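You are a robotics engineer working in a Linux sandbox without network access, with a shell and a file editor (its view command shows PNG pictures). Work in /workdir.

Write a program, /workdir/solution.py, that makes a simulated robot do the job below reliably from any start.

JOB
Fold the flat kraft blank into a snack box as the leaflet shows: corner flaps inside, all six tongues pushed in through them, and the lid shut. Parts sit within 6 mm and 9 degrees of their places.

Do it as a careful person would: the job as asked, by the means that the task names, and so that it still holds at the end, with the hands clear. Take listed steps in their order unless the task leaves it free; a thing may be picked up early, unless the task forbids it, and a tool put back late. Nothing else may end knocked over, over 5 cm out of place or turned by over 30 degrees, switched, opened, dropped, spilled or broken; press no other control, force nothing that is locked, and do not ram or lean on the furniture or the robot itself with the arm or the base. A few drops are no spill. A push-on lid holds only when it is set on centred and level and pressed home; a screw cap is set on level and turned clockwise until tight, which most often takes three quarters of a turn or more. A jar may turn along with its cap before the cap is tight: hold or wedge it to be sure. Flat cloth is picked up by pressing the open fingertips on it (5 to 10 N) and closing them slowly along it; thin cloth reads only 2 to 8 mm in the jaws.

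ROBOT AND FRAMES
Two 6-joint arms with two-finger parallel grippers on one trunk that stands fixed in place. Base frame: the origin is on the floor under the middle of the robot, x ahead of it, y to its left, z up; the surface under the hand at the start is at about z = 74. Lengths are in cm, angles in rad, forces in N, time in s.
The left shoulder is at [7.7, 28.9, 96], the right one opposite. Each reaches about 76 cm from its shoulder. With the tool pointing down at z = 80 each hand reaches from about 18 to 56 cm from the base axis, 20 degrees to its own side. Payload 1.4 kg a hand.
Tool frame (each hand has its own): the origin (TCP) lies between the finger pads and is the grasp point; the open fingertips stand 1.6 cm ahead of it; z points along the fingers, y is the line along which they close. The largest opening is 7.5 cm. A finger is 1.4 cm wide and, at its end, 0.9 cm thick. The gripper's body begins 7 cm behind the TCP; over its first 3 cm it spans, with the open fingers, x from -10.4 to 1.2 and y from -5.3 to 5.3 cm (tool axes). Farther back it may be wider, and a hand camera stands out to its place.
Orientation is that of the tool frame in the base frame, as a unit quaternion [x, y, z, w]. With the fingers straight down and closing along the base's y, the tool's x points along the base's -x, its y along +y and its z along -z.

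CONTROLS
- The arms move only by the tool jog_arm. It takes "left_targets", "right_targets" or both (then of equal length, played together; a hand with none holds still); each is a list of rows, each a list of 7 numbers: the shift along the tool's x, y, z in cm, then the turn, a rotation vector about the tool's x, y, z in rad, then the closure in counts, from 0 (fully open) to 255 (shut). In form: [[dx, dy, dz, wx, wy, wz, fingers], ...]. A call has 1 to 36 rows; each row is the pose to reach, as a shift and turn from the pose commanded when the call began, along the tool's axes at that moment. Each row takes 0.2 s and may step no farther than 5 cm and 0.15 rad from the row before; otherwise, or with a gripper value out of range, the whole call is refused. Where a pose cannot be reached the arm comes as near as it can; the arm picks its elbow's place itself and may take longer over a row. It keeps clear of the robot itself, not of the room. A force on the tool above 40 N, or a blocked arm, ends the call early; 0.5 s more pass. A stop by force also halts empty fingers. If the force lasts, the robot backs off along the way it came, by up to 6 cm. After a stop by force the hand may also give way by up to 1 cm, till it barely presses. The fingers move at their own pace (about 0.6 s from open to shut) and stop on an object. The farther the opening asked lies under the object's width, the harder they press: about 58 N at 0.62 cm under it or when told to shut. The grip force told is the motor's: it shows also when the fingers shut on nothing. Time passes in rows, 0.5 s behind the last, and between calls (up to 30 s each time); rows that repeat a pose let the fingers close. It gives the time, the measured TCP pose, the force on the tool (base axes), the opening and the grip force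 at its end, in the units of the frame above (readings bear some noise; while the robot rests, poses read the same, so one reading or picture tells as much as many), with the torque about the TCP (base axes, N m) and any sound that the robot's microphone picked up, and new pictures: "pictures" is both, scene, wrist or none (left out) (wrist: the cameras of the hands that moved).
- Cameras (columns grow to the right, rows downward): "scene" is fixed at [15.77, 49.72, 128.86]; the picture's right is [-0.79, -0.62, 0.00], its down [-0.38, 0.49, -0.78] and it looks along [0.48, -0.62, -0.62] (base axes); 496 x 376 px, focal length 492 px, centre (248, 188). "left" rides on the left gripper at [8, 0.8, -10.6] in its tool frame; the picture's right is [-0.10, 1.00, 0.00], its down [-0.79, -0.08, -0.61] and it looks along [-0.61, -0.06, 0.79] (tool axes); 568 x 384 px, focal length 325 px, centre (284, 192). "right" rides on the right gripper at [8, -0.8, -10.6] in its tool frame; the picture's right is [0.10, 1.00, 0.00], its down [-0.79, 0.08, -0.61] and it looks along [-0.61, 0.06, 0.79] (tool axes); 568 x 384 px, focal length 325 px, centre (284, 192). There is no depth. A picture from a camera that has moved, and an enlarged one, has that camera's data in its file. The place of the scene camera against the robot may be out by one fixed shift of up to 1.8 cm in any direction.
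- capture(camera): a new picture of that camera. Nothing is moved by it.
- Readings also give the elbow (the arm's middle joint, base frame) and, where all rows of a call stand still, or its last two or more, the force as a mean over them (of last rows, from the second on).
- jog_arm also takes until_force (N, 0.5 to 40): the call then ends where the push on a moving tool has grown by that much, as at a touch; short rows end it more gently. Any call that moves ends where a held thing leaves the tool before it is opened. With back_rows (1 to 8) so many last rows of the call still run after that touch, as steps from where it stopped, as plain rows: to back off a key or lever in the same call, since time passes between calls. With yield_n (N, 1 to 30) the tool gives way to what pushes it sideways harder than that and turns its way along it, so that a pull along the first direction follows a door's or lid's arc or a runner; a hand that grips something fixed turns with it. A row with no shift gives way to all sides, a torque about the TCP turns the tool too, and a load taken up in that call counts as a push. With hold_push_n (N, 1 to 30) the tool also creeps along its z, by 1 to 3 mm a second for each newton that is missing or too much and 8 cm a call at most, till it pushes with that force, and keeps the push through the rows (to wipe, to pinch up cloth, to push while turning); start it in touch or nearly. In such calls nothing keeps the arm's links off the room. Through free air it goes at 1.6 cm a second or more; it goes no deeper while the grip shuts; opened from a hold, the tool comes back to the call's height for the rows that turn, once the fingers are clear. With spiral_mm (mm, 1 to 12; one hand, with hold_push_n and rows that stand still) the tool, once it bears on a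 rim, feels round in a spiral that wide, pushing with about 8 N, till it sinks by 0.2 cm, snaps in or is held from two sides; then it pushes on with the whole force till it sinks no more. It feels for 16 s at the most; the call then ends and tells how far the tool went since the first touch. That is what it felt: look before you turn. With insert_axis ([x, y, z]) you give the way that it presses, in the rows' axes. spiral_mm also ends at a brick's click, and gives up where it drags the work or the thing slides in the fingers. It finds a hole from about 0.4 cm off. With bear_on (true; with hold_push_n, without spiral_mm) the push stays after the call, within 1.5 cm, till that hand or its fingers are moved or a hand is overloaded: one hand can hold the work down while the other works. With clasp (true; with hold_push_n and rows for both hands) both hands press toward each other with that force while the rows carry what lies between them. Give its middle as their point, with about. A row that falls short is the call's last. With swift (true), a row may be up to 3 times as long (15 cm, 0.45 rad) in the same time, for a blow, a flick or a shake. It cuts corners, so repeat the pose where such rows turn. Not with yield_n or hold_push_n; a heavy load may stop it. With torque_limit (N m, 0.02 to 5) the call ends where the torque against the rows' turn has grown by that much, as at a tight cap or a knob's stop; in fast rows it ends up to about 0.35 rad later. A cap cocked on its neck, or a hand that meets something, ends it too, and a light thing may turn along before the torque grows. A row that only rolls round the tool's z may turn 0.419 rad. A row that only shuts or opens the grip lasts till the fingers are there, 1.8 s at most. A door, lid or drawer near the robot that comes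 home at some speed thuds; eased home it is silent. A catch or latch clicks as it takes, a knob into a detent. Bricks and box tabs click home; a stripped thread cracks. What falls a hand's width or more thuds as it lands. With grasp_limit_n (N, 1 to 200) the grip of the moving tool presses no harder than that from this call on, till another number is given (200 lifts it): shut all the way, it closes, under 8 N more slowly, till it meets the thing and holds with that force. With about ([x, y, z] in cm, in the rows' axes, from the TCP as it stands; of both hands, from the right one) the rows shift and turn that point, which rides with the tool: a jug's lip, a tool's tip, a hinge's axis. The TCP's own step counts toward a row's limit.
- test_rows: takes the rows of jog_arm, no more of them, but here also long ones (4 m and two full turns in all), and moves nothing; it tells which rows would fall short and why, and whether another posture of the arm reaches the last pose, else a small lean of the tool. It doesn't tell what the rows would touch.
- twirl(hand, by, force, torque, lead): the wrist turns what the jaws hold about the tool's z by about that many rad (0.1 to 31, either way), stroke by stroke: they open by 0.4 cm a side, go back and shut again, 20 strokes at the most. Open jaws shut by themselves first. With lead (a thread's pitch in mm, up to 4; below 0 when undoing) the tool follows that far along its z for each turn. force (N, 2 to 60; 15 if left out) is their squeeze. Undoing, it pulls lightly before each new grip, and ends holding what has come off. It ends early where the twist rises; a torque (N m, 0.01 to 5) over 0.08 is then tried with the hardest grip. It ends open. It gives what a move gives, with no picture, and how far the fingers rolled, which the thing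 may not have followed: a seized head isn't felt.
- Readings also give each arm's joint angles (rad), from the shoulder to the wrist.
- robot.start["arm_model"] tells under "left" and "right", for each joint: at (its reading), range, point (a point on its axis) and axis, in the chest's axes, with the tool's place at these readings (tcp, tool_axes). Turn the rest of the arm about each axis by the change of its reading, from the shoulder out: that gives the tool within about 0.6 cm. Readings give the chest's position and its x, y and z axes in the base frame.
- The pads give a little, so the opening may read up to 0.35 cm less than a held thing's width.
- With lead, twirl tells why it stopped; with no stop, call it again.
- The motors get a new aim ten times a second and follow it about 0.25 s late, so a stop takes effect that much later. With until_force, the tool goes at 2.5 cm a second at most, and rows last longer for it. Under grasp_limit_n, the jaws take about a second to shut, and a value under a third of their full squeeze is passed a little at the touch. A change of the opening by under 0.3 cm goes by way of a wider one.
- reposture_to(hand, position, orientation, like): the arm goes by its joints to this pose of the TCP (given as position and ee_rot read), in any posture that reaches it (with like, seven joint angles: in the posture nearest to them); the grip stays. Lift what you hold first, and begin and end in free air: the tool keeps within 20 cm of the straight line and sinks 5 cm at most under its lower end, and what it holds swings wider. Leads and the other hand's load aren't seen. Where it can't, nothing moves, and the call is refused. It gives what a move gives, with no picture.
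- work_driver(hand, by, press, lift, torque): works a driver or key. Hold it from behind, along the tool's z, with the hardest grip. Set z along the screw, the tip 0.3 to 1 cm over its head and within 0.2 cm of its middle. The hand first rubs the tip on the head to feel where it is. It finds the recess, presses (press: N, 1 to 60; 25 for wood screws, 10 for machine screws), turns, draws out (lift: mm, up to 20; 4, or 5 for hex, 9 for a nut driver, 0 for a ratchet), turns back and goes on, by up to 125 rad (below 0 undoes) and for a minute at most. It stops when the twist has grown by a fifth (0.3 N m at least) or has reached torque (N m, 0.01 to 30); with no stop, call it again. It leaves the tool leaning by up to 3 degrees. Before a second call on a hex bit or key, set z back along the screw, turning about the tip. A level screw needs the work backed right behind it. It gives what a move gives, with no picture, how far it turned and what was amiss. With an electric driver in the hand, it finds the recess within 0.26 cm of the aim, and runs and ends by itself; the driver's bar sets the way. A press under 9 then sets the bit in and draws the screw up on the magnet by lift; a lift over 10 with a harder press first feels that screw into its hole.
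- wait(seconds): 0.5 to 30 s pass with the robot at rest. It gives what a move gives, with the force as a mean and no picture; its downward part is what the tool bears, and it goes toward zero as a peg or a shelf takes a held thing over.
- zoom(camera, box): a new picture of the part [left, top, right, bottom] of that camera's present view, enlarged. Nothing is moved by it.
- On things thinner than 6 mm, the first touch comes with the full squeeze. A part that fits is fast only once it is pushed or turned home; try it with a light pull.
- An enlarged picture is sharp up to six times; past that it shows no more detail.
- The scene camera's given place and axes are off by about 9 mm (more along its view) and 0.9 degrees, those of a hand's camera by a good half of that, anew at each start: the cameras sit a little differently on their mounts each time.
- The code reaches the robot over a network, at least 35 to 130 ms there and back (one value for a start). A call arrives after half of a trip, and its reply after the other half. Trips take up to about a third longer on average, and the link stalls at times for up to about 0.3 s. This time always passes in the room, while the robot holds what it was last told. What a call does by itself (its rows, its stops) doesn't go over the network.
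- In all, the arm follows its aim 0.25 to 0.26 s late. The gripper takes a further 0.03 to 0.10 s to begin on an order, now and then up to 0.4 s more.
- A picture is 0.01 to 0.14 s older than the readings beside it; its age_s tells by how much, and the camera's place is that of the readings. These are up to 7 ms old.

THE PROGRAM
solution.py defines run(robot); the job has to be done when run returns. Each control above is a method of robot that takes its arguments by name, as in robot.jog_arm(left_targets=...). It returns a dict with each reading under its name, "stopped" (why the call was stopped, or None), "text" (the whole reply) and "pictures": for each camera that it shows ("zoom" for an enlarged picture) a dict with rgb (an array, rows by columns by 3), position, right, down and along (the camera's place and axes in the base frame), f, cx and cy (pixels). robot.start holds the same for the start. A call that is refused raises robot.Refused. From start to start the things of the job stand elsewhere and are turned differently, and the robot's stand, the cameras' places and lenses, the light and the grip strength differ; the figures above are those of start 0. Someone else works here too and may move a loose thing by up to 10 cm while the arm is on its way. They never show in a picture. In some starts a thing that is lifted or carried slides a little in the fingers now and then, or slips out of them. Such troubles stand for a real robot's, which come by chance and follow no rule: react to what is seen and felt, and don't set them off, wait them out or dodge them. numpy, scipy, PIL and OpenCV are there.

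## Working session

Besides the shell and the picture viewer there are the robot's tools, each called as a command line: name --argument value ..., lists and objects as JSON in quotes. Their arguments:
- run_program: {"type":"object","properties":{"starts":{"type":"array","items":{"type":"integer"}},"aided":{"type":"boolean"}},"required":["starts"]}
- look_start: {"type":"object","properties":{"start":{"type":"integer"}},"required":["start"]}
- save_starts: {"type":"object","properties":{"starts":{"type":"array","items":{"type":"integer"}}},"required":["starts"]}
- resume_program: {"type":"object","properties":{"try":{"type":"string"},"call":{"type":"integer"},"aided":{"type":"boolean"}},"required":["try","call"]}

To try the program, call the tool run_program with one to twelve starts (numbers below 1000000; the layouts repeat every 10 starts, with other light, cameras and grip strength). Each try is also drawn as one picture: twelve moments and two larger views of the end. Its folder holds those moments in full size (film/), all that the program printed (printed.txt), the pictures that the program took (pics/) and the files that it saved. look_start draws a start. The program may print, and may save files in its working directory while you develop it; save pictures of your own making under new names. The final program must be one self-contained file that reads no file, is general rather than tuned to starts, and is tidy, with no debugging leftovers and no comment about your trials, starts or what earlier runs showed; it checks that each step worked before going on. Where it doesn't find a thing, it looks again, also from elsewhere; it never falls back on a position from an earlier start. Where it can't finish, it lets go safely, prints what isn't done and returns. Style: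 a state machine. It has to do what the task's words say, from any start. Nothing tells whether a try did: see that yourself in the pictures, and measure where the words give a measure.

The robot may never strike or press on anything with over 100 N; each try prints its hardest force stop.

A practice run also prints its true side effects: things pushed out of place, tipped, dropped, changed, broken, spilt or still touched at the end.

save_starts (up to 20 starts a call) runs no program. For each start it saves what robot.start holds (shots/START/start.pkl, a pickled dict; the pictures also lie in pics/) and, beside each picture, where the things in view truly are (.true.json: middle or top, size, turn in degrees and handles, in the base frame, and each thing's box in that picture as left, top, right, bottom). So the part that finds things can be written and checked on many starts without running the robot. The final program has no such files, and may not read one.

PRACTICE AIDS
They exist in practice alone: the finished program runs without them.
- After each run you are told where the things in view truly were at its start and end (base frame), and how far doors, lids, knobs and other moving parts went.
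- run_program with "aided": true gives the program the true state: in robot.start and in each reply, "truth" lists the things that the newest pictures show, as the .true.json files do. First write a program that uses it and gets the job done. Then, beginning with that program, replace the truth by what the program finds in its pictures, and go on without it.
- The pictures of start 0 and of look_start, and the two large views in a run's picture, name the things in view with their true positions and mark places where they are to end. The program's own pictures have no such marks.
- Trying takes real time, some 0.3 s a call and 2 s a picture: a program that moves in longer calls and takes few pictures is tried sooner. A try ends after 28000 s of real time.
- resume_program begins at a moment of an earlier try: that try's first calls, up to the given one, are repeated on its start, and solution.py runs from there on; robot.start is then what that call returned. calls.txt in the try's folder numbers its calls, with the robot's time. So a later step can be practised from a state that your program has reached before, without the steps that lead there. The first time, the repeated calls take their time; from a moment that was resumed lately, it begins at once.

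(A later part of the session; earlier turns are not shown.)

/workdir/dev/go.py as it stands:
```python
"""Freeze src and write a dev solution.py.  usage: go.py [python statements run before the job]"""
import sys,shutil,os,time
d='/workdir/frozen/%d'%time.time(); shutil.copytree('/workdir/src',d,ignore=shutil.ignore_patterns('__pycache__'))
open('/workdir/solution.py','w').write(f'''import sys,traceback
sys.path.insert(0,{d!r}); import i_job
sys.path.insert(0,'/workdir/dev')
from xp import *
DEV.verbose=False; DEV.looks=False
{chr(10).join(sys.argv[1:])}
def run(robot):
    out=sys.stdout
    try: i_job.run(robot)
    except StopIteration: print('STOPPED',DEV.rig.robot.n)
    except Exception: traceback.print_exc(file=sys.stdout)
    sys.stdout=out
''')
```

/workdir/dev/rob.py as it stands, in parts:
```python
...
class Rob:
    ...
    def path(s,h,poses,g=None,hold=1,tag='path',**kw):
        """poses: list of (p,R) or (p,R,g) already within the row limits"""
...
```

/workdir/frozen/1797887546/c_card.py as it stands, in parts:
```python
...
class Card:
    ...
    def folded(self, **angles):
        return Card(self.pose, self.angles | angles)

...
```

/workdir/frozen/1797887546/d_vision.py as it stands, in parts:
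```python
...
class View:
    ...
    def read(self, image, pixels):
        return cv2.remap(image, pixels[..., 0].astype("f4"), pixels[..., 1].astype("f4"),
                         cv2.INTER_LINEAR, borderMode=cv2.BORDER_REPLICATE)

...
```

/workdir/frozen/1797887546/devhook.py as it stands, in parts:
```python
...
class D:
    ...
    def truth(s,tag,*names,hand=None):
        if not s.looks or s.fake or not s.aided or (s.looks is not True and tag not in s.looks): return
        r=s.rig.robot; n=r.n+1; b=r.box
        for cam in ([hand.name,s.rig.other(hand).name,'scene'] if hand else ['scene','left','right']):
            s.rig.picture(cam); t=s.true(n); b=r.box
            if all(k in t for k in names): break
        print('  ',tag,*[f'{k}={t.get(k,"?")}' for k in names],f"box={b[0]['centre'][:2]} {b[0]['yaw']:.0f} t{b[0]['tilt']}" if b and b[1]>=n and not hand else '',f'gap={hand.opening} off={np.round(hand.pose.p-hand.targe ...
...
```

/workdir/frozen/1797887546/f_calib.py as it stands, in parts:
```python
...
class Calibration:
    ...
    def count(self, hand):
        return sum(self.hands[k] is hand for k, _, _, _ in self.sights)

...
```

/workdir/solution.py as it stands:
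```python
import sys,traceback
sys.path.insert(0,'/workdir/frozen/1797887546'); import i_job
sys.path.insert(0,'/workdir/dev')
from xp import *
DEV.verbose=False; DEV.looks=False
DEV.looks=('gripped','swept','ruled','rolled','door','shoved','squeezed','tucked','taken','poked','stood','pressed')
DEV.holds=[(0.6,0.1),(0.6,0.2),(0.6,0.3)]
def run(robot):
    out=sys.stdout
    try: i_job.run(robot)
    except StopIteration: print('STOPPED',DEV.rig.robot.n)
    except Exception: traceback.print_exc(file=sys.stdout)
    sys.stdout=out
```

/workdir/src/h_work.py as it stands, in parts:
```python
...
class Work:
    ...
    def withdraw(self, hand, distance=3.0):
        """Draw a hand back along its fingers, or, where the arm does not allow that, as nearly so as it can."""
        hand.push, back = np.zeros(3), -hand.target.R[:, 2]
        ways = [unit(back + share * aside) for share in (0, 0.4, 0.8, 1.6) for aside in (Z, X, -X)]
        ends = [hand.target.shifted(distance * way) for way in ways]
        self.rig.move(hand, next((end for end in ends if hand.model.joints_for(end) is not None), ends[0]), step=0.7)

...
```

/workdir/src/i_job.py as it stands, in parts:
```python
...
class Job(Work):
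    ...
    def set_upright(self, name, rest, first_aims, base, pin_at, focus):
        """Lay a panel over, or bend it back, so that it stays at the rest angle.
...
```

```bash
cd /workdir; python3 - <<'E'
import sys; sys.path.insert(0,'dev'); from ed import sub
sub('h','POKE = 76  # How far a skirt\'s tongue is pushed in, in degrees. It springs back to about 45.','POKE = 69  # How far a skirt\'s tongue is pushed in, in degrees: the table allows no more. It springs back to about 40.')
sub('h','for angle in (0, 20, 40, 55, 66, POKE):','for angle in (0, 20, 40, 55, POKE):')
sub('h','''        self.withdraw(hand)
        self.card = before.folded(**{tongue: 38})''','''        DEV.truth("eased", "lip", skirt, tongue, "lidflap" + skirt[-1], hand=hand)  # DEV
        self.withdraw(hand)
        DEV.truth("unpoked", "lip", skirt, tongue, "lidflap" + skirt[-1], hand=hand)  # DEV
        self.card = before.folded(**{tongue: 38})''')
sub('i','max(89, angles["skirt" + side] + 1), 96.5)','max(89, angles["skirt" + side] + 0.5), 94)')
sub('i','self.set_upright(flap, 93, (163.5, 90), "lip"','self.set_upright(flap, 92, (161.5, 88.5), "lip"')
E
git -C /workdir status >/dev/null 2>&1; cat dev/dry2.py | head -60; (python3 dev/dry2.py 0 > /tmp/d0.txt 2>&1 & python3 dev/dry2.py 5 > /tmp/d5.txt 2>&1; wait); tail -n 25 /tmp/d0.txt /tmp/d5.txt
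```

```text
"""Dry-run the state machine on a layout with its real calibration and table.  usage: dry2.py LAYOUT [statements]"""
import sys,os; sys.path.insert(0,'/workdir/dev'); os.makedirs('/tmp/dry',exist_ok=True); os.chdir('/tmp/dry')
from xp import *
k=int(sys.argv[1]); robot=FakeRobot()
o=start(f'069_start1{k}',48,robot); rig=o['rig']; rig.robot=robot
for h in rig.hands: h.checks=1000
card,table=pickle.load(open(f'/tmp/table{k}.pkl','rb'))
w=Job(rig); w.card=w.seen=card; w.table=table; w.things=table.things; DEV.verbose=False; DEV.shot=lambda *a:None
exec('\n'.join(sys.argv[2:]))
print('goal',w.folding_place().p,w.lid_place().p)
try: print(w.run())
except StopIteration: pass
print('rows',robot.rows)
if DEV.shots: sheet(DEV.shots,3)
==> /tmp/d0.txt <==
   begun 0.0 0.0
   risen 0.0 0.0
STATE 0 set_lid_flap lidflapL t=46 cpu=46
   edge 3 0.0 0.0
   begun 0.0 0.0
   risen 0.0 0.0
STATE 0 push_lid_tongue lidtongueR t=47 cpu=47
   poke 0 [0. 0. 0.] [0. 0. 0.]
   poke 20 [0. 0. 0.] [0. 0. 0.]
   poke 40 [0. 0. 0.] [0. 0. 0.]
   poke 55 [0. 0. 0.] [0. 0. 0.]
   poke 69 [0. 0. 0.] [0. 0. 0.]
STATE 0 push_lid_tongue lidtongueL t=49 cpu=49
   poke 0 [0. 0. 0.] [0. 0. 0.]
   poke 20 [0. 0. 0.] [0. 0. 0.]
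   poke 40 [0. 0. 0.] [0. 0. 0.]
   poke 55 [0. 0. 0.] [0. 0. 0.]
   poke 69 [0. 0. 0.] [0. 0. 0.]
STATE 0 stand_up  t=50 cpu=50
STATE 0 tuck_flap frontflapR t=51 cpu=51
STATE 0 tuck_flap frontflapL t=51 cpu=51
STATE 0 shut_lid  t=52 cpu=52
STATE 0 press_lip  t=53 cpu=53
None
rows 3564

==> /tmp/d5.txt <==
   edge 3 0.0 0.0
   begun 0.0 0.0
   risen 0.0 0.0
STATE 0 push_lid_tongue lidtongueR t=28 cpu=28
   poke 0 [0. 0. 0.] [0. 0. 0.]
   poke 20 [0. 0. 0.] [0. 0. 0.]
   poke 40 [0. 0. 0.] [0. 0. 0.]
   poke 55 [0. 0. 0.] [0. 0. 0.]
   poke 69 [0. 0. 0.] [0. 0. 0.]
STATE 0 push_lid_tongue lidtongueL t=30 cpu=30
   poke 0 [0. 0. 0.] [0. 0. 0.]
   poke 20 [0. 0. 0.] [0. 0. 0.]
   poke 40 [0. 0. 0.] [0. 0. 0.]
   poke 55 [0. 0. 0.] [0. 0. 0.]
   poke 69 [0. 0. 0.] [0. 0. 0.]
STATE 0 stand_up  t=31 cpu=31
   choose R (-65, 62, 0) 1.6/0.4
STATE 0 tuck_flap frontflapR t=32 cpu=32
   choose R (-95, 62, 0) 2.1/0.4
STATE 0 tuck_flap frontflapL t=32 cpu=32
   choose R (-95, 62, 0) 2.1/0.4
STATE 0 shut_lid  t=33 cpu=33
STATE 0 press_lip  t=34 cpu=34
None
rows 3590
```

```bash
cd /workdir; head -30 src/a_geom.py; grep -n "DEV" src/[a-g]*.py | grep -v "# DEV$"; grep -n "^from\|^import" src/[a-i]_*.py; grep -n "DEDENT" src/*.py; (python3 dev/dry2.py 1 > /tmp/d1.txt 2>&1 & python3 dev/dry2.py 9 > /tmp/d9.txt 2>&1; wait); grep -h "TROUBLE\|choose\|pick\|^None\|rows\|Error" /tmp/d1.txt /tmp/d9.txt
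```

```text
from devhook import DEV  # DEV
from collections import Counter
from contextlib import suppress
from copy import copy
from itertools import product

import cv2
import numpy as np
from scipy.ndimage import gaussian_filter1d, maximum_filter
from scipy.sparse.csgraph import dijkstra
from scipy.spatial.transform import Rotation
from scipy.stats import siegelslopes

# ---------------------------------------------------------------- geometry

X, Y, Z = np.eye(3)
TABLE = 74.0
RANDOM = np.random.default_rng(0)


def vec(*parts):
    return np.array(parts, float)


def unit(v):
    v = np.asarray(v, float)
    return v / np.linalg.norm(v)


def skew(v):
src/devhook.py:94:DEV=D()
src/a_geom.py:1:from devhook import DEV  # DEV
src/a_geom.py:2:from collections import Counter
src/a_geom.py:3:from contextlib import suppress
src/a_geom.py:4:from copy import copy
src/a_geom.py:5:from itertools import product
src/a_geom.py:7:import cv2
src/a_geom.py:8:import numpy as np
src/a_geom.py:9:from scipy.ndimage import gaussian_filter1d, maximum_filter
src/a_geom.py:10:from scipy.sparse.csgraph import dijkstra
src/a_geom.py:11:from scipy.spatial.transform import Rotation
src/a_geom.py:12:from scipy.stats import siegelslopes
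src/b_arm.py:1:from a_geom import *  # DEV
src/c_card.py:1:from b_arm import *  # DEV
src/d_vision.py:1:from c_card import *  # DEV
src/e_motion.py:1:from d_vision import *  # DEV
src/f_calib.py:1:from e_motion import *  # DEV
src/g_plan.py:1:from f_calib import *  # DEV
src/h_work.py:1:from g_plan import *  # DEV
src/i_job.py:1:from h_work import *  # DEV
src/i_job.py:443:        job = Job(Rig(robot))  # DEDENT
None
rows 3682
None
rows 3744
```

```bash
cd /workdir; cat > dev/build.py <<'E'
"""Concatenate src into the single-file solution.  usage: build.py [out]"""
import glob,re,sys
HEAD='''"""Fold a flat kraft blank into a snack box with two arms.

The job is a state machine (class Job). A model of the card, with an angle for each crease, is fitted to the hands'
pictures after every step, and that state tells which step comes next or has to be made again:

  find, calibrate      find the blank, learn where the hands truly are, map the table
  place                slide the blank to where both hands reach it
  set_corner_flap      stand the four corner flaps up
  bend_tongues         raise each side wall and bend its two tongues in
  lean_wall, roll_up   lean the side walls out, and roll floor and front wall up between them
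  shut_wall, slide_out shut the side walls, their tongues through the corner flaps, and squeeze them home
  set_skirt, set_lid_flap, push_lid_tongue
                       fold the lid's rim, its flaps inside, and push its two tongues in through them
  stand_up, tuck_flap  tip the box onto its floor and lay the front flaps against the side walls
  shut_lid, press_lip  shut the lid and press it home

Lengths are in cm, forces in N; angles of creases are in degrees.
"""
'''
parts=[]
for f in sorted(glob.glob('/workdir/src/[a-i]_*.py')):
    lines=[]
    for l in open(f).read().split('\n'):
        if l.endswith('# DEV'): continue
        if l.endswith('  # DEDENT'): l=l[4:-len('  # DEDENT')]
        lines.append(l)
    parts.append('\n'.join(lines).strip('\n'))
text=HEAD+'\n\n\n'.join(parts)+'\n'
assert 'DEV' not in text
out=sys.argv[1] if len(sys.argv)>1 else '/workdir/solution.py'
open(out,'w').write(text); compile(text,out,'exec')
print(out,text.count('\n'),'lines; longest',max(map(len,text.split('\n'))))
E
python3 dev/build.py /tmp/final.py; python3 -m pyflakes /tmp/final.py 2>&1 | head; python3 dev/go.py "DEV.looks=('gripped','rolled','door','squeezed','tucked','taken','poked','eased','unpoked','stood','pressed')"
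```

```text
/tmp/final.py 2094 lines; longest 129
python3.13: No module named pyflakes
```

run_program --starts '[50,51,52,53,54,55,56,57,58,59]' --aided true

```text
start 50: the program ran to its end; ended at 1641 s after 855 calls; force stops 0; side effects: none; picture: runs/078_start50/film.png
truly, at the start (base frame, cm): kraft snack box middle [52.2, -5.7, 74.0], turned 25.0 degrees; kraft snack box left front tongue middle [43.4, -14.1, 75.0], turned to -0.0 degrees (shut 65.0, open 0.0); large gold collar middle [43.5, -30.0, 75.7], turned -90.0 degrees; kraft snack box left front corner flap middle [47.1, -17.5, 74.7], turned to -0.0 degrees (shut 90.0, open 0.0); kraft snack box left wall middle [43.2, -9.8, 74.7], turned to 12.0 degrees (shut 90.0, open 0.0); kraft snack box left back tongue middle [40.1, -7.0, 75.0], turned to -0.0 degrees (shut 65.0, open 0.0); kraft snack box left lid tongue middle [34.6, 10.1, 74.4], turned to -0.0 degrees (shut 36.0, open 0.0); kraft snack box left lid corner flap middle [33.3, 13.4, 74.3], turned to -0.0 degrees (shut 90.0, open 0.0); kraft snack box left lid skirt middle [36.5, 6.8, 74.3], turned to 12.0 degrees (shut 90.0, open 0.0); kraft snack box left back corner flap middle [40.9, -1.5, 74.0], turned to 0.0 degrees (shut 90.0, open 0.0); kraft snack box front wall middle [55.9, -13.6, 74.7], turned to 12.0 degrees (shut 90.0, open 0.0); kraft snack box lid lip middle [41.5, 17.2, 74.4], turned to 12.0 degrees (shut 90.0, open 0.0); kraft snack box lid middle [44.6, 10.6, 74.0], turned to -0.0 degrees (shut 90.0, open 0.0); kraft snack box back wall middle [48.4, 2.4, 74.0], turned to -0.0 degrees (shut 90.0, open 0.0); small gold collar middle [61.0, -32.5, 75.5], turned -90.0 degrees; tower base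 middle [44.5, -49.5, 75.7], turned -90.0 degrees
truly, at the end (base frame, cm): kraft snack box right lid tongue middle [40.0, 10.9, 78.6], turned to 35.5 degrees (shut 36.0, open 0.0); large gold collar middle [43.5, -30.0, 75.7], turned -90.0 degrees; kraft snack box lid lip middle [47.1, 13.6, 78.9], turned to 83.3 degrees (shut 90.0, open 0.0); kraft snack box right lid skirt middle [39.9, 7.1, 79.0], turned to 90.2 degrees (shut 90.0, open 0.0); kraft snack box front wall middle [47.1, 13.2, 77.2], turned to 88.7 degrees (shut 90.0, open 0.0); kraft snack box right wall middle [40.5, 7.1, 77.1], turned to 90.3 degrees (shut 90.0, open 0.0); kraft snack box lid middle [47.4, 7.5, 80.4], turned to 91.3 degrees (shut 90.0, open 0.0); kraft snack box right back corner flap middle [40.8, 3.1, 76.9], turned to 89.9 degrees (shut 90.0, open 0.0); kraft snack box left lid corner flap middle [54.5, 12.3, 78.8], turned to 91.9 degrees (shut 90.0, open 0.0); kraft snack box left lid tongue middle [54.4, 11.6, 78.6], turned to 34.9 degrees (shut 36.0, open 0.0); kraft tape roll middle [54.5, 34.5, 75.8], turned -90.0 degrees; kraft snack box left lid skirt middle [54.9, 7.9, 79.0], turned to 90.0 degrees (shut 90.0, open 0.0); kraft snack box back wall middle [47.7, 1.7, 77.3], turned to 89.0 degrees (shut 90.0, open 0.0); tower base middle [44.5, -49.5, 75.7], turned -90.0 degrees; small gold collar middle [61.0, -32.5, 75.5], turned -90.0 degrees; wide hub middle [66.5, 37.0, 79.9], turned -90.0 degrees
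truly, parts that move: kraft snack box left front tongue turns from 65 (shut) to 0 (open) degrees: -0 at the start, -0 to 88.6 on the way, 68 at the end; kraft snack box left front corner flap turns from 90 (shut) to 0 (open) degrees: -0 at the start, -0 to 150.9 on the way, 89.9 at the end; kraft snack box left wall turns from 90 (shut) to 0 (open) degrees: 12 at the start, 12 to 138.4 on the way, 90.3 at the end; kraft snack box left back tongue turns from 65 (shut) to 0 (open) degrees: -0 at the start, -0 to 88.2 on the way, 66 at the end; kraft snack box left lid tongue turns from 36 (shut) to 0 (open) degrees: -0 at the start, -0 to 80.8 on the way, 34.9 at the end; kraft snack box left lid corner flap turns from 90 (shut) to 0 (open) degrees: -0 at the start, -0.1 to 156.5 on the way, 91.9 at the end; kraft snack box left lid skirt turns from 90 (shut) to 0 (open) degrees: 12 at the start, 12 to 148.9 on the way, 90 at the end; kraft snack box left back corner flap turns from 90 (shut) to 0 (open) degrees: 0 at the start, 0 to 150.7 on the way, 89.8 at the end

start 51: the program ran to its end; ended at 1454 s after 798 calls; force stops 0; side effects: none; picture: runs/078_start51/film.png
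truly, at the start (base frame, cm): kraft snack box middle [54.8, -3.7, 74.0], turned 19.0 degrees; kraft snack box left lid tongue middle [39.0, 13.8, 74.4], turned to -0.0 degrees (shut 36.0, open 0.0); kraft snack box left lid corner flap middle [38.0, 17.2, 74.3], turned to -0.0 degrees (shut 90.0, open 0.0); kraft snack box left lid skirt middle [40.5, 10.4, 74.3], turned to 12.0 degrees (shut 90.0, open 0.0); kraft snack box left back corner flap middle [44.1, 1.6, 74.0], turned to 0.0 degrees (shut 90.0, open 0.0); kraft snack box lid lip middle [46.6, 20.2, 74.4], turned to 12.0 degrees (shut 90.0, open 0.0); kraft snack box lid middle [49.0, 13.3, 74.0], turned to -0.0 degrees (shut 90.0, open 0.0); kraft snack box left back tongue middle [42.6, -3.8, 75.0], turned to -0.0 degrees (shut 65.0, open 0.0); kraft snack box back wall middle [51.9, 4.7, 74.0], turned to -0.0 degrees (shut 90.0, open 0.0); kraft snack box left front tongue middle [45.2, -11.1, 75.0], turned to -0.0 degrees (shut 65.0, open 0.0); kraft snack box left wall middle [45.5, -6.9, 74.7], turned to 12.0 degrees (shut 90.0, open 0.0); kraft snack box left front corner flap middle [48.5, -15.0, 74.7], turned to -0.0 degrees (shut 90.0, open 0.0); kraft snack box right lid tongue middle [56.5, 19.8, 74.4], turned to -0.0 degrees (shut 36.0, open 0.0); kraft snack box right lid corner flap middle [55.2, 23.1, 74.3], turned to -0.0 degrees (shut 90.0, open 0.0); kraft snack box right lid skirt middle [57.4, 16.2, 74.3], turned to 12.0 degrees (shut 90.0, open 0.0); kraft snack box right back corner flap middle [60.0, 7.1, 74.0], turned to 0.0 degrees (shut 90.0, open 0.0)
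truly, at the end (base frame, cm): kraft snack box right lid tongue middle [43.4, 10.5, 78.6], turned to 34.5 degrees (shut 36.0, open 0.0); kraft snack box right lid skirt middle [43.2, 6.7, 79.0], turned to 89.9 degrees (shut 90.0, open 0.0); kraft snack box lid lip middle [50.5, 13.0, 78.9], turned to 83.5 degrees (shut 90.0, open 0.0); kraft snack box right wall middle [43.8, 6.7, 77.1], turned to 90.3 degrees (shut 90.0, open 0.0); kraft snack box front wall middle [50.5, 12.7, 77.2], turned to 88.7 degrees (shut 90.0, open 0.0); large gold collar middle [53.5, -25.0, 75.7], turned -90.0 degrees; kraft snack box lid middle [50.7, 7.0, 80.4], turned to 91.3 degrees (shut 90.0, open 0.0); kraft snack box right back corner flap middle [44.1, 2.6, 76.9], turned to 90.0 degrees (shut 90.0, open 0.0); kraft snack box left lid corner flap middle [57.9, 11.7, 78.8], turned to 92.0 degrees (shut 90.0, open 0.0); kraft snack box left lid tongue middle [57.8, 11.0, 78.6], turned to 31.7 degrees (shut 36.0, open 0.0); kraft snack box back wall middle [50.9, 1.2, 77.3], turned to 89.0 degrees (shut 90.0, open 0.0); kraft snack box left lid skirt middle [58.2, 7.3, 79.0], turned to 90.8 degrees (shut 90.0, open 0.0); tower base middle [54.5, -44.5, 75.7], turned -90.0 degrees; kraft tape roll middle [64.5, 39.5, 75.8], turned -90.0 degrees; small gold collar middle [71.0, -27.5, 75.5], turned -90.0 degrees
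truly, parts that move: kraft snack box left lid tongue turns from 36 (shut) to 0 (open) degrees: -0 at the start, -0 to 72.1 on the way, 31.7 at the end; kraft snack box left lid corner flap turns from 90 (shut) to 0 (open) degrees: -0 at the start, -0.1 to 160.4 on the way, 92 at the end; kraft snack box left lid skirt turns from 90 (shut) to 0 (open) degrees: 12 at the start, 12 to 154.3 on the way, 90.8 at the end; kraft snack box left back corner flap turns from 90 (shut) to 0 (open) degrees: 0 at the start, 0 to 151.1 on the way, 90 at the end; kraft snack box lid lip turns from 90 (shut) to 0 (open) degrees: 12 at the start, 0 to 91.6 on the way, 83.5 at the end; kraft snack box lid turns from 90 (shut) to 0 (open) degrees: -0 at the start, -10.4 to 91.5 on the way, 91.3 at the end; kraft snack box left back tongue turns from 65 (shut) to 0 (open) degrees: -0 at the start, -0 to 90 on the way, 63.7 at the end; kraft snack box back wall turns from 90 (shut) to 0 (open) degrees: -0 at the start, -3.1 to 90.7 on the way, 89 at the end

start 52: the program ran to its end; ended at 1548 s after 842 calls; force stops 0; side effects: none; picture: runs/078_start52/film.png
truly, at the start (base frame, cm): kraft snack box middle [55.7, -0.2, 74.0], turned 23.0 degrees; kraft snack box left lid tongue middle [38.7, 16.1, 74.4], turned to -0.0 degrees (shut 36.0, open 0.0); kraft snack box left lid corner flap middle [37.5, 19.5, 74.3], turned to -0.0 degrees (shut 90.0, open 0.0); kraft snack box left lid skirt middle [40.5, 12.8, 74.3], turned to 12.0 degrees (shut 90.0, open 0.0); kraft snack box left front tongue middle [46.6, -8.3, 75.0], turned to -0.0 degrees (shut 65.0, open 0.0); kraft snack box left back tongue middle [43.6, -1.1, 75.0], turned to -0.0 degrees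 (shut 65.0, open 0.0); kraft snack box lid lip middle [45.8, 23.0, 74.4], turned to 12.0 degrees (shut 90.0, open 0.0); kraft snack box left back corner flap middle [44.6, 4.3, 74.0], turned to 0.0 degrees (shut 90.0, open 0.0); kraft snack box left wall middle [46.7, -4.1, 74.7], turned to 11.9 degrees (shut 90.0, open 0.0); kraft snack box lid middle [48.7, 16.3, 74.0], turned to -0.0 degrees (shut 90.0, open 0.0); kraft snack box left front corner flap middle [50.2, -11.9, 74.7], turned to -0.0 degrees (shut 90.0, open 0.0); kraft snack box back wall middle [52.2, 8.0, 74.0], turned to -0.0 degrees (shut 90.0, open 0.0); large gold collar middle [53.5, -25.0, 75.7], turned -90.0 degrees; kraft snack box right lid corner flap middle [54.2, 26.6, 74.3], turned to -0.0 degrees (shut 90.0, open 0.0); kraft snack box right lid tongue middle [55.7, 23.4, 74.4], turned to -0.0 degrees (shut 36.0, open 0.0); kraft snack box right lid skirt middle [56.9, 19.8, 74.3], turned to 12.0 degrees (shut 90.0, open 0.0)
truly, at the end (base frame, cm): kraft snack box right lid tongue middle [43.3, 9.5, 78.5], turned to 40.7 degrees (shut 36.0, open 0.0); kraft snack box right lid skirt middle [43.1, 5.8, 79.0], turned to 90.0 degrees (shut 90.0, open 0.0); kraft snack box lid lip middle [50.4, 12.1, 78.9], turned to 83.2 degrees (shut 90.0, open 0.0); kraft snack box right wall middle [43.7, 5.8, 77.1], turned to 90.3 degrees (shut 90.0, open 0.0); kraft snack box front wall middle [50.4, 11.8, 77.2], turned to 88.7 degrees (shut 90.0, open 0.0); large gold collar middle [53.5, -25.0, 75.7], turned -90.0 degrees; kraft snack box lid middle [50.6, 6.1, 80.4], turned to 91.3 degrees (shut 90.0, open 0.0); kraft snack box right back corner flap middle [44.0, 1.7, 76.9], turned to 89.9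 degrees (shut 90.0, open 0.0); kraft snack box left lid corner flap middle [57.7, 10.7, 78.8], turned to 92.3 degrees (shut 90.0, open 0.0); kraft snack box left lid tongue middle [57.9, 10.1, 78.5], turned to 36.8 degrees (shut 36.0, open 0.0); kraft snack box back wall middle [50.8, 0.3, 77.3], turned to 89.0 degrees (shut 90.0, open 0.0); kraft snack box left lid skirt middle [58.3, 6.4, 79.0], turned to 82.3 degrees (shut 90.0, open 0.0); tower base middle [54.5, -44.5, 75.7], turned -90.0 degrees; kraft tape roll middle [64.5, 39.5, 75.8], turned -90.0 degrees; small gold collar middle [71.0, -27.5, 75.5], turned -90.0 degrees
truly, parts that move: kraft snack box left lid tongue turns from 36 (shut) to 0 (open) degrees: -0 at the start, -0 to 73.6 on the way, 36.8 at the end; kraft snack box left lid corner flap turns from 90 (shut) to 0 (open) degrees: -0 at the start, -0.1 to 161 on the way, 92.3 at the end; kraft snack box left lid skirt turns from 90 (shut) to 0 (open) degrees: 12 at the start, 12 to 149.8 on the way, 82.3 at the end; kraft snack box left front tongue turns from 65 (shut) to 0 (open) degrees: -0 at the start, -0 to 84 on the way, 66.7 at the end; kraft snack box left back tongue turns from 65 (shut) to 0 (open) degrees: -0 at the start, -0 to 87.9 on the way, 70.6 at the end; kraft snack box lid lip turns from 90 (shut) to 0 (open) degrees: 12 at the start, 0 to 91.7 on the way, 83.2 at the end; kraft snack box left back corner flap turns from 90 (shut) to 0 (open) degrees: 0 at the start, 0 to 150.1 on the way, 90 at the end; kraft snack box left wall turns from 90 (shut) to 0 (open) degrees: 11.9 at the start, 11.9 to 139.2 on the way, 90.3 at the end

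start 53: the program ran to its end; ended at 1572 s after 857 calls; force stops 0; side effects: none; picture: runs/078_start53/film.png
truly, at the start (base frame, cm): kraft snack box middle [48.0, 4.7, 74.0], turned 7.0 degrees; kraft snack box left lid skirt middle [36.9, 21.4, 74.3], turned to 12.0 degrees (shut 90.0, open 0.0); kraft snack box left lid tongue middle [36.1, 25.1, 74.4], turned to -0.0 degrees (shut 36.0, open 0.0); kraft snack box left lid corner flap middle [35.8, 28.6, 74.3], turned to -0.0 degrees (shut 90.0, open 0.0); kraft snack box left back corner flap middle [38.6, 12.1, 74.0], turned to 0.0 degrees (shut 90.0, open 0.0); kraft snack box left back tongue middle [36.1, 7.1, 75.0], turned to -0.0 degrees (shut 65.0, open 0.0); kraft snack box lid middle [45.8, 22.6, 74.0], turned to -0.0 degrees (shut 90.0, open 0.0); kraft snack box back wall middle [46.9, 13.6, 74.0], turned to -0.0 degrees (shut 90.0, open 0.0); kraft snack box lid lip middle [44.8, 29.8, 74.4], turned to 12.0 degrees (shut 90.0, open 0.0); kraft snack box left wall middle [38.3, 3.5, 74.7], turned to 12.0 degrees (shut 90.0, open 0.0); kraft snack box left front tongue middle [37.1, -0.6, 75.0], turned to -0.0 degrees (shut 65.0, open 0.0); kraft snack box right lid skirt middle [54.6, 23.7, 74.3], turned to 12.0 degrees (shut 90.0, open 0.0); kraft snack box left front corner flap middle [39.6, -5.0, 74.7], turned to -0.0 degrees (shut 90.0, open 0.0); kraft snack box right lid tongue middle [54.5, 27.4, 74.4], turned to -0.0 degrees (shut 36.0, open 0.0); kraft snack box right back corner flap middle [55.3, 14.2, 74.0], turned to 0.0 degrees (shut 90.0, open 0.0); kraft snack box right lid corner flap middle [53.9, 30.9, 74.3], turned to -0.0 degrees (shut 90.0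, open 0.0)
truly, at the end (base frame, cm): large gold collar middle [43.5, -20.0, 75.7], turned -90.0 degrees; kraft snack box right lid tongue middle [39.5, 10.8, 78.5], turned to 38.1 degrees (shut 36.0, open 0.0); kraft snack box lid lip middle [46.6, 13.4, 78.9], turned to 83.3 degrees (shut 90.0, open 0.0); kraft snack box right lid skirt middle [39.3, 7.0, 79.0], turned to 89.9 degrees (shut 90.0, open 0.0); kraft snack box front wall middle [46.7, 13.0, 77.2], turned to 88.6 degrees (shut 90.0, open 0.0); kraft snack box right wall middle [40.0, 7.0, 77.1], turned to 90.3 degrees (shut 90.0, open 0.0); kraft snack box lid middle [46.9, 7.3, 80.4], turned to 91.3 degrees (shut 90.0, open 0.0); tower base middle [44.5, -39.5, 75.7], turned -90.0 degrees; kraft snack box right back corner flap middle [40.3, 2.9, 76.9], turned to 89.9 degrees (shut 90.0, open 0.0); kraft snack box left lid corner flap middle [54.0, 12.0, 78.8], turned to 92.4 degrees (shut 90.0, open 0.0); kraft snack box left lid tongue middle [54.2, 11.3, 78.5], turned to 35.6 degrees (shut 36.0, open 0.0); kraft snack box left lid skirt middle [54.6, 7.6, 79.0], turned to 83.5 degrees (shut 90.0, open 0.0); kraft snack box back wall middle [47.1, 1.5, 77.3], turned to 89.0 degrees (shut 90.0, open 0.0); small gold collar middle [61.0, -22.5, 75.5], turned -90.0 degrees; kraft tape roll middle [54.5, 44.5, 75.8], turned -90.0 degrees; thumb nut middle [62.0, -36.5, 75.8], turned 90.0 degrees
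truly, parts that move: kraft snack box left lid skirt turns from 90 (shut) to 0 (open) degrees: 12 at the start, 12 to 153.1 on the way, 83.5 at the end; kraft snack box left lid tongue turns from 36 (shut) to 0 (open) degrees: -0 at the start, -0 to 75.5 on the way, 35.6 at the end; kraft snack box left lid corner flap turns from 90 (shut) to 0 (open) degrees: -0 at the start, -0.1 to 158.3 on the way, 92.4 at the end; kraft snack box left back corner flap turns from 90 (shut) to 0 (open) degrees: 0 at the start, 0 to 148.9 on the way, 89.6 at the end; kraft snack box left back tongue turns from 65 (shut) to 0 (open) degrees: -0 at the start, -0 to 99.2 on the way, 70.7 at the end; kraft snack box lid turns from 90 (shut) to 0 (open) degrees: -0 at the start, -3.5 to 91.3 on the way, 91.3 at the end; kraft snack box back wall turns from 90 (shut) to 0 (open) degrees: -0 at the start, -1.5 to 91 on the way, 89 at the end; kraft snack box lid lip turns from 90 (shut) to 0 (open) degrees: 12 at the start, -0.1 to 91.6 on the way, 83.3 at the end

start 54: the program ran to its end; ended at 1701 s after 881 calls; force stops 0; side effects: none; picture: runs/078_start54/film.png
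truly, at the start (base frame, cm): kraft snack box middle [54.1, -5.1, 74.0], turned 41.0 degrees; kraft snack box left lid corner flap middle [30.7, 8.1, 74.3], turned to -0.0 degrees (shut 90.0, open 0.0); kraft snack box left lid tongue middle [32.9, 5.3, 74.4], turned to -0.0 degrees (shut 36.0, open 0.0); kraft snack box left lid skirt middle [35.6, 2.6, 74.3], turned to 12.0 degrees (shut 90.0, open 0.0); kraft snack box lid lip middle [37.6, 14.0, 74.4], turned to 12.0 degrees (shut 90.0, open 0.0); kraft snack box left back tongue middle [42.8, -9.7, 75.0], turned to -0.0 degrees (shut 65.0, open 0.0); kraft snack box lid middle [42.4, 8.5, 74.0], turned to -0.0 degrees (shut 90.0, open 0.0); kraft snack box left front tongue middle [47.9, -15.6, 75.0], turned to -0.0 degrees (shut 65.0, open 0.0); kraft snack box left wall middle [46.6, -11.6, 74.7], turned to 11.9 degrees (shut 90.0, open 0.0); kraft snack box left back corner flap middle [42.1, -4.2, 74.0], turned to 0.0 degrees (shut 90.0, open 0.0); kraft snack box right lid corner flap middle [44.5, 19.9, 74.3], turned to -0.0 degrees (shut 90.0, open 0.0); kraft snack box right lid tongue middle [47.0, 17.3, 74.4], turned to -0.0 degrees (shut 36.0, open 0.0); kraft snack box left front corner flap middle [52.4, -17.9, 74.7], turned to -0.0 degrees (shut 90.0, open 0.0); kraft snack box back wall middle [48.3, 1.6, 74.0], turned to -0.0 degrees (shut 90.0, open 0.0); kraft snack box right lid skirt middle [49.2, 14.3, 74.3], turned to 12.0 degrees (shut 90.0, open 0.0); large gold collar middle [53.5, -30.0, 75.7], turned -90.0 degrees
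truly, at the end (base frame, cm): kraft snack box right lid tongue middle [43.5, 10.6, 78.5], turned to 37.4 degrees (shut 36.0, open 0.0); kraft snack box right lid skirt middle [43.3, 6.8, 79.0], turned to 90.1 degrees (shut 90.0, open 0.0); kraft snack box lid lip middle [50.6, 13.2, 78.9], turned to 83.3 degrees (shut 90.0, open 0.0); kraft snack box right wall middle [43.9, 6.8, 77.1], turned to 90.3 degrees (shut 90.0, open 0.0); kraft snack box front wall middle [50.6, 12.9, 77.2], turned to 88.7 degrees (shut 90.0, open 0.0); kraft snack box lid middle [50.8, 7.2, 80.4], turned to 91.3 degrees (shut 90.0, open 0.0); large gold collar middle [53.5, -30.0, 75.7], turned -90.0 degrees; kraft snack box right back corner flap middle [44.2, 2.8, 76.9], turned to 89.8 degrees (shut 90.0, open 0.0); kraft snack box left lid corner flap middle [58.0, 11.8, 78.8], turned to 91.6 degrees (shut 90.0, open 0.0); kraft snack box left lid tongue middle [57.9, 11.2, 78.6], turned to 34.8 degrees (shut 36.0, open 0.0); kraft snack box back wall middle [51.0, 1.4, 77.3], turned to 89.0 degrees (shut 90.0, open 0.0); kraft snack box left lid skirt middle [58.3, 7.4, 79.0], turned to 89.7 degrees (shut 90.0, open 0.0); kraft tape roll middle [64.5, 34.5, 75.8], turned -90.0 degrees; tower base middle [54.5, -49.5, 75.7], turned -90.0 degrees; small gold collar middle [71.0, -32.5, 75.5], turned -90.0 degrees
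truly, parts that move: kraft snack box left lid corner flap turns from 90 (shut) to 0 (open) degrees: -0 at the start, -0.1 to 157.7 on the way, 91.6 at the end; kraft snack box left lid tongue turns from 36 (shut) to 0 (open) degrees: -0 at the start, -0 to 85.2 on the way, 34.8 at the end; kraft snack box left lid skirt turns from 90 (shut) to 0 (open) degrees: 12 at the start, 12 to 147.8 on the way, 89.7 at the end; kraft snack box lid lip turns from 90 (shut) to 0 (open) degrees: 12 at the start, 0 to 91.3 on the way, 83.3 at the end; kraft snack box left back tongue turns from 65 (shut) to 0 (open) degrees: -0 at the start, -0 to 87.3 on the way, 67 at the end; kraft snack box lid turns from 90 (shut) to 0 (open) degrees: -0 at the start, -10.6 to 91.4 on the way, 91.3 at the end; kraft snack box left front tongue turns from 65 (shut) to 0 (open) degrees: -0 at the start, -0 to 94.4 on the way, 69.6 at the end; kraft snack box left wall turns from 90 (shut) to 0 (open) degrees: 11.9 at the start, 11.9 to 137.9 on the way, 90.3 at the end

start 55: the program ran to its end; ended at 1524 s after 795 calls; force stops 0; side effects: none; picture: runs/078_start55/film.png
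truly, at the start (base frame, cm): kraft snack box middle [50.4, -12.8, 74.0], turned 2.0 degrees; kraft snack box left front corner flap middle [41.1, -21.7, 74.7], turned to -0.0 degrees (shut 90.0, open 0.0); kraft snack box left front tongue middle [39.0, -17.1, 75.0], turned to -0.0 degrees (shut 65.0, open 0.0); large gold collar middle [48.5, -35.0, 75.7], turned -90.0 degrees; kraft snack box left wall middle [40.5, -13.1, 74.7], turned to 12.0 degrees (shut 90.0, open 0.0); kraft snack box front wall middle [50.7, -21.5, 74.7], turned to 12.0 degrees (shut 90.0, open 0.0); kraft snack box left back tongue middle [38.7, -9.3, 75.0], turned to -0.0 degrees (shut 65.0, open 0.0); kraft snack box left lid tongue middle [40.3, 8.6, 74.4], turned to -0.0 degrees (shut 36.0, open 0.0); kraft snack box left lid skirt middle [40.8, 4.8, 74.3], turned to 12.0 degrees (shut 90.0, open 0.0); kraft snack box left lid corner flap middle [40.3, 12.1, 74.3], turned to -0.0 degrees (shut 90.0, open 0.0); kraft snack box left back corner flap middle [41.6, -4.6, 74.0], turned to 0.0 degrees (shut 90.0, open 0.0); kraft snack box right front corner flap middle [60.3, -21.0, 74.7], turned to -0.0 degrees (shut 90.0, open 0.0); kraft snack box back wall middle [50.0, -3.9, 74.0], turned to -0.0 degrees (shut 90.0, open 0.0); kraft snack box right front tongue middle [62.1, -16.2, 75.0], turned to -0.0 degrees (shut 65.0, open 0.0); kraft snack box right wall middle [60.2, -12.4, 74.7], turned to 12.0 degrees (shut 90.0, open 0.0); kraft snack box lid middle [49.7, 5.2, 74.0], turned to -0.0 degrees (shut 90.0, open 0.0)
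truly, at the end (base frame, cm): kraft snack box middle [46.5, 8.3, 74.0], turned -177.0 degrees; kraft snack box right lid tongue middle [39.1, 11.7, 78.5], turned to 40.9 degrees (shut 36.0, open 0.0); kraft snack box lid lip middle [46.2, 14.4, 78.9], turned to 83.3 degrees (shut 90.0, open 0.0); kraft snack box right lid skirt middle [38.9, 8.0, 79.0], turned to 88.3 degrees (shut 90.0, open 0.0); kraft snack box front wall middle [46.2, 14.1, 77.2], turned to 88.7 degrees (shut 90.0, open 0.0); kraft snack box right wall middle [39.6, 8.0, 77.1], turned to 90.3 degrees (shut 90.0, open 0.0); kraft snack box lid middle [46.5, 8.4, 80.4], turned to 91.3 degrees (shut 90.0, open 0.0); large gold collar middle [48.5, -35.0, 75.7], turned -90.0 degrees; kraft snack box right back corner flap middle [39.9, 3.9, 76.9], turned to 90.0 degrees (shut 90.0, open 0.0); kraft snack box left lid corner flap middle [53.6, 13.1, 78.8], turned to 90.9 degrees (shut 90.0, open 0.0); kraft snack box left lid tongue middle [53.7, 12.4, 78.5], turned to 35.0 degrees (shut 36.0, open 0.0); kraft snack box left lid skirt middle [54.2, 8.7, 79.0], turned to 83.3 degrees (shut 90.0, open 0.0); kraft snack box back wall middle [46.7, 2.6, 77.3], turned to 89.0 degrees (shut 90.0, open 0.0); kraft tape roll middle [59.5, 29.5, 75.8], turned -90.0 degrees; tower base middle [49.5, -54.5, 75.7], turned -90.0 degrees; tape dispenser middle [62.4, 46.0, 78.5], turned -90.0 degrees
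truly, parts that move: kraft snack box left front corner flap turns from 90 (shut) to 0 (open) degrees: -0 at the start, -0.1 to 151.4 on the way, 89.8 at the end; kraft snack box left front tongue turns from 65 (shut) to 0 (open) degrees: -0 at the start, -0 to 88.7 on the way, 67.1 at the end; kraft snack box left wall turns from 90 (shut) to 0 (open) degrees: 12 at the start, 12 to 137.1 on the way, 90.2 at the end; kraft snack box front wall turns from 90 (shut) to 0 (open) degrees: 12 at the start, 1.3 to 91.1 on the way, 88.7 at the end; kraft snack box left back tongue turns from 65 (shut) to 0 (open) degrees: -0 at the start, -0 to 85.4 on the way, 67.6 at the end; kraft snack box left lid tongue turns from 36 (shut) to 0 (open) degrees: -0 at the start, -0 to 74.2 on the way, 35 at the end; kraft snack box left lid skirt turns from 90 (shut) to 0 (open) degrees: 12 at the start, 12 to 153.5 on the way, 83.3 at the end; kraft snack box left lid corner flap turns from 90 (shut) to 0 (open) degrees: -0 at the start, -0.1 to 160.5 on the way, 90.9 at the end

start 56: the program ran to its end; ended at 1975 s after 1101 calls; force stops 1, the hardest at 40 N; side effects: none; picture: runs/078_start56/film.png
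truly, at the start (base frame, cm): kraft snack box middle [52.7, -11.2, 74.0], turned 24.0 degrees; large gold collar middle [48.5, -35.0, 75.7], turned -90.0 degrees; kraft snack box left lid corner flap middle [34.0, 8.1, 74.3], turned to -0.0 degrees (shut 90.0, open 0.0); kraft snack box left lid tongue middle [35.4, 4.8, 74.4], turned to -0.0 degrees (shut 36.0, open 0.0); kraft snack box left front tongue middle [43.7, -19.5, 75.0], turned to -0.0 degrees (shut 65.0, open 0.0); kraft snack box left front corner flap middle [47.4, -23.0, 74.7], turned to -0.0 degrees (shut 90.0, open 0.0); kraft snack box left lid skirt middle [37.2, 1.5, 74.3], turned to 12.0 degrees (shut 90.0, open 0.0); kraft snack box left wall middle [43.7, -15.2, 74.7], turned to 12.0 degrees (shut 90.0, open 0.0); kraft snack box lid lip middle [42.3, 11.9, 74.4], turned to 12.0 degrees (shut 90.0, open 0.0); kraft snack box left back tongue middle [40.5, -12.4, 75.0], turned to -0.0 degrees (shut 65.0, open 0.0); kraft snack box lid middle [45.3, 5.2, 74.0], turned to -0.0 degrees (shut 90.0, open 0.0); kraft snack box left back corner flap middle [41.5, -6.9, 74.0], turned to 0.0 degrees (shut 90.0, open 0.0); kraft snack box front wall middle [56.3, -19.2, 74.7], turned to 12.0 degrees (shut 90.0, open 0.0); kraft snack box back wall middle [49.0, -3.1, 74.0], turned to -0.0 degrees (shut 90.0, open 0.0); tower base middle [49.5, -54.5, 75.7], turned -90.0 degrees; kraft snack box right lid corner flap middle [50.6, 15.6, 74.3], turned to -0.0 degrees (shut 90.0, open 0.0)
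truly, at the end (base frame, cm): kraft snack box right lid tongue middle [39.5, 11.1, 78.6], turned to 32.7 degrees (shut 36.0, open 0.0); kraft snack box lid lip middle [46.5, 13.8, 78.9], turned to 83.4 degrees (shut 90.0, open 0.0); kraft snack box right lid skirt middle [39.4, 7.4, 79.0], turned to 90.2 degrees (shut 90.0, open 0.0); kraft snack box front wall middle [46.6, 13.5, 77.2], turned to 88.6 degrees (shut 90.0, open 0.0); kraft snack box right wall middle [40.0, 7.4, 77.1], turned to 90.3 degrees (shut 90.0, open 0.0); kraft snack box lid middle [46.9, 7.8, 80.4], turned to 91.3 degrees (shut 90.0, open 0.0); large gold collar middle [48.5, -35.0, 75.7], turned -90.0 degrees; kraft snack box right back corner flap middle [40.4, 3.3, 76.9], turned to 90.0 degrees (shut 90.0, open 0.0); kraft snack box left lid corner flap middle [54.0, 12.6, 78.8], turned to 92.2 degrees (shut 90.0, open 0.0); kraft snack box left lid tongue middle [53.9, 11.9, 78.6], turned to 33.3 degrees (shut 36.0, open 0.0); kraft snack box left lid skirt middle [54.4, 8.2, 79.0], turned to 90.8 degrees (shut 90.0, open 0.0); kraft snack box back wall middle [47.2, 2.0, 77.3], turned to 89.0 degrees (shut 90.0, open 0.0); kraft tape roll middle [59.5, 29.5, 75.8], turned -90.0 degrees; tower base middle [49.5, -54.5, 75.7], turned -90.0 degrees; tape dispenser middle [62.4, 46.0, 78.5], turned -90.0 degrees; small gold collar middle [66.0, -37.5, 75.5], turned -90.0 degrees
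truly, parts that move: kraft snack box left lid corner flap turns from 90 (shut) to 0 (open) degrees: -0 at the start, -0.1 to 157.5 on the way, 92.2 at the end; kraft snack box left lid tongue turns from 36 (shut) to 0 (open) degrees: -0 at the start, -0 to 75.6 on the way, 33.3 at the end; kraft snack box left front tongue turns from 65 (shut) to 0 (open) degrees: -0 at the start, -0 to 88.7 on the way, 66.8 at the end; kraft snack box left front corner flap turns from 90 (shut) to 0 (open) degrees: -0 at the start, -0 to 156.4 on the way, 89.9 at the end; kraft snack box left lid skirt turns from 90 (shut) to 0 (open) degrees: 12 at the start, 12 to 153.2 on the way, 90.8 at the end; kraft snack box left wall turns from 90 (shut) to 0 (open) degrees: 12 at the start, 12 to 137.6 on the way, 90.2 at the end; kraft snack box lid lip turns from 90 (shut) to 0 (open) degrees: 12 at the start, -0.1 to 91.1 on the way, 83.4 at the end; kraft snack box left back tongue turns from 65 (shut) to 0 (open) degrees: -0 at the start, -0 to 88.5 on the way, 70.2 at the end

start 57: the program ran to its end; ended at 1651 s after 867 calls; force stops 0; side effects: none; picture: runs/078_start57/film.png
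truly, at the start (base frame, cm): kraft snack box middle [44.6, -4.2, 74.0], turned -1.0 degrees; kraft snack box left front corner flap middle [34.7, -12.6, 74.7], turned to -0.0 degrees (shut 90.0, open 0.0); kraft snack box left front tongue middle [32.9, -7.8, 75.0], turned to -0.0 degrees (shut 65.0, open 0.0); kraft snack box front wall middle [44.3, -13.0, 74.7], turned to 11.8 degrees (shut 90.0, open 0.0); kraft snack box left wall middle [34.7, -4.0, 74.7], turned to 11.9 degrees (shut 90.0, open 0.0); large gold collar middle [43.5, -30.0, 75.7], turned -90.0 degrees; kraft snack box left back tongue middle [33.1, 0.0, 75.0], turned to -0.0 degrees (shut 65.0, open 0.0); kraft snack box right front corner flap middle [54.0, -13.1, 74.7], turned to -0.0 degrees (shut 90.0, open 0.0); kraft snack box left lid skirt middle [36.1, 13.9, 74.3], turned to 12.0 degrees (shut 90.0, open 0.0); kraft snack box right front tongue middle [56.0, -8.4, 75.0], turned to -0.0 degrees (shut 65.0, open 0.0); kraft snack box left back corner flap middle [36.3, 4.5, 74.0], turned to 0.0 degrees (shut 90.0, open 0.0); kraft snack box left lid tongue middle [35.9, 17.7, 74.4], turned to -0.0 degrees (shut 36.0, open 0.0); kraft snack box right wall middle [54.4, -4.5, 74.7], turned to 11.9 degrees (shut 90.0, open 0.0); kraft snack box left lid corner flap middle [36.1, 21.2, 74.3], turned to -0.0 degrees (shut 90.0, open 0.0); kraft snack box back wall middle [44.8, 4.7, 74.0], turned to -0.0 degrees (shut 90.0, open 0.0); kraft snack box right back tongue middle [56.2, -0.6, 75.0], turned to -0.0 degrees (shut 65.0, open 0.0)
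truly, at the end (base frame, cm): kraft snack box right lid tongue middle [40.4, 11.0, 78.6], turned to 32.7 degrees (shut 36.0, open 0.0); large gold collar middle [43.5, -30.0, 75.7], turned -90.0 degrees; kraft snack box lid lip middle [47.5, 13.6, 78.9], turned to 83.4 degrees (shut 90.0, open 0.0); kraft snack box right lid skirt middle [40.2, 7.3, 79.0], turned to 90.0 degrees (shut 90.0, open 0.0); kraft snack box front wall middle [47.5, 13.3, 77.2], turned to 88.6 degrees (shut 90.0, open 0.0); kraft snack box right wall middle [40.9, 7.3, 77.1], turned to 90.3 degrees (shut 90.0, open 0.0); kraft snack box lid middle [47.8, 7.6, 80.4], turned to 91.3 degrees (shut 90.0, open 0.0); kraft snack box right back corner flap middle [41.2, 3.2, 76.9], turned to 90.0 degrees (shut 90.0, open 0.0); kraft snack box left lid corner flap middle [54.9, 12.2, 78.8], turned to 92.4 degrees (shut 90.0, open 0.0); kraft snack box left lid tongue middle [54.8, 11.6, 78.6], turned to 35.6 degrees (shut 36.0, open 0.0); kraft tape roll middle [54.5, 34.5, 75.8], turned -90.0 degrees; kraft snack box left lid skirt middle [55.3, 7.8, 79.0], turned to 90.8 degrees (shut 90.0, open 0.0); kraft snack box back wall middle [48.0, 1.8, 77.3], turned to 89.0 degrees (shut 90.0, open 0.0); tower base middle [44.5, -49.5, 75.7], turned -90.0 degrees; small gold collar middle [61.0, -32.5, 75.5], turned -90.0 degrees; wide hub middle [66.5, 37.0, 79.9], turned -90.0 degrees
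truly, parts that move: kraft snack box left front corner flap turns from 90 (shut) to 0 (open) degrees: -0 at the start, -0.2 to 155.9 on the way, 89.9 at the end; kraft snack box left front tongue turns from 65 (shut) to 0 (open) degrees: -0 at the start, -0 to 84.4 on the way, 62.2 at the end; kraft snack box front wall turns from 90 (shut) to 0 (open) degrees: 11.8 at the start, 0.2 to 91.1 on the way, 88.6 at the end; kraft snack box left wall turns from 90 (shut) to 0 (open) degrees: 11.9 at the start, 11.9 to 138.3 on the way, 90.2 at the end; kraft snack box left back tongue turns from 65 (shut) to 0 (open) degrees: -0 at the start, -0 to 88.8 on the way, 66.2 at the end; kraft snack box right front corner flap turns from 90 (shut) to 0 (open) degrees: -0 at the start, -0.1 to 150.9 on the way, 90 at the end; kraft snack box left lid skirt turns from 90 (shut) to 0 (open) degrees: 12 at the start, 12 to 150.8 on the way, 90.8 at the end; kraft snack box right front tongue turns from 65 (shut) to 0 (open) degrees: -0 at the start, -0 to 80.6 on the way, 64.6 at the end

start 58: the program ran to its end; ended at 2323 s after 1317 calls; force stops 0; side effects: none; picture: runs/078_start58/film.png
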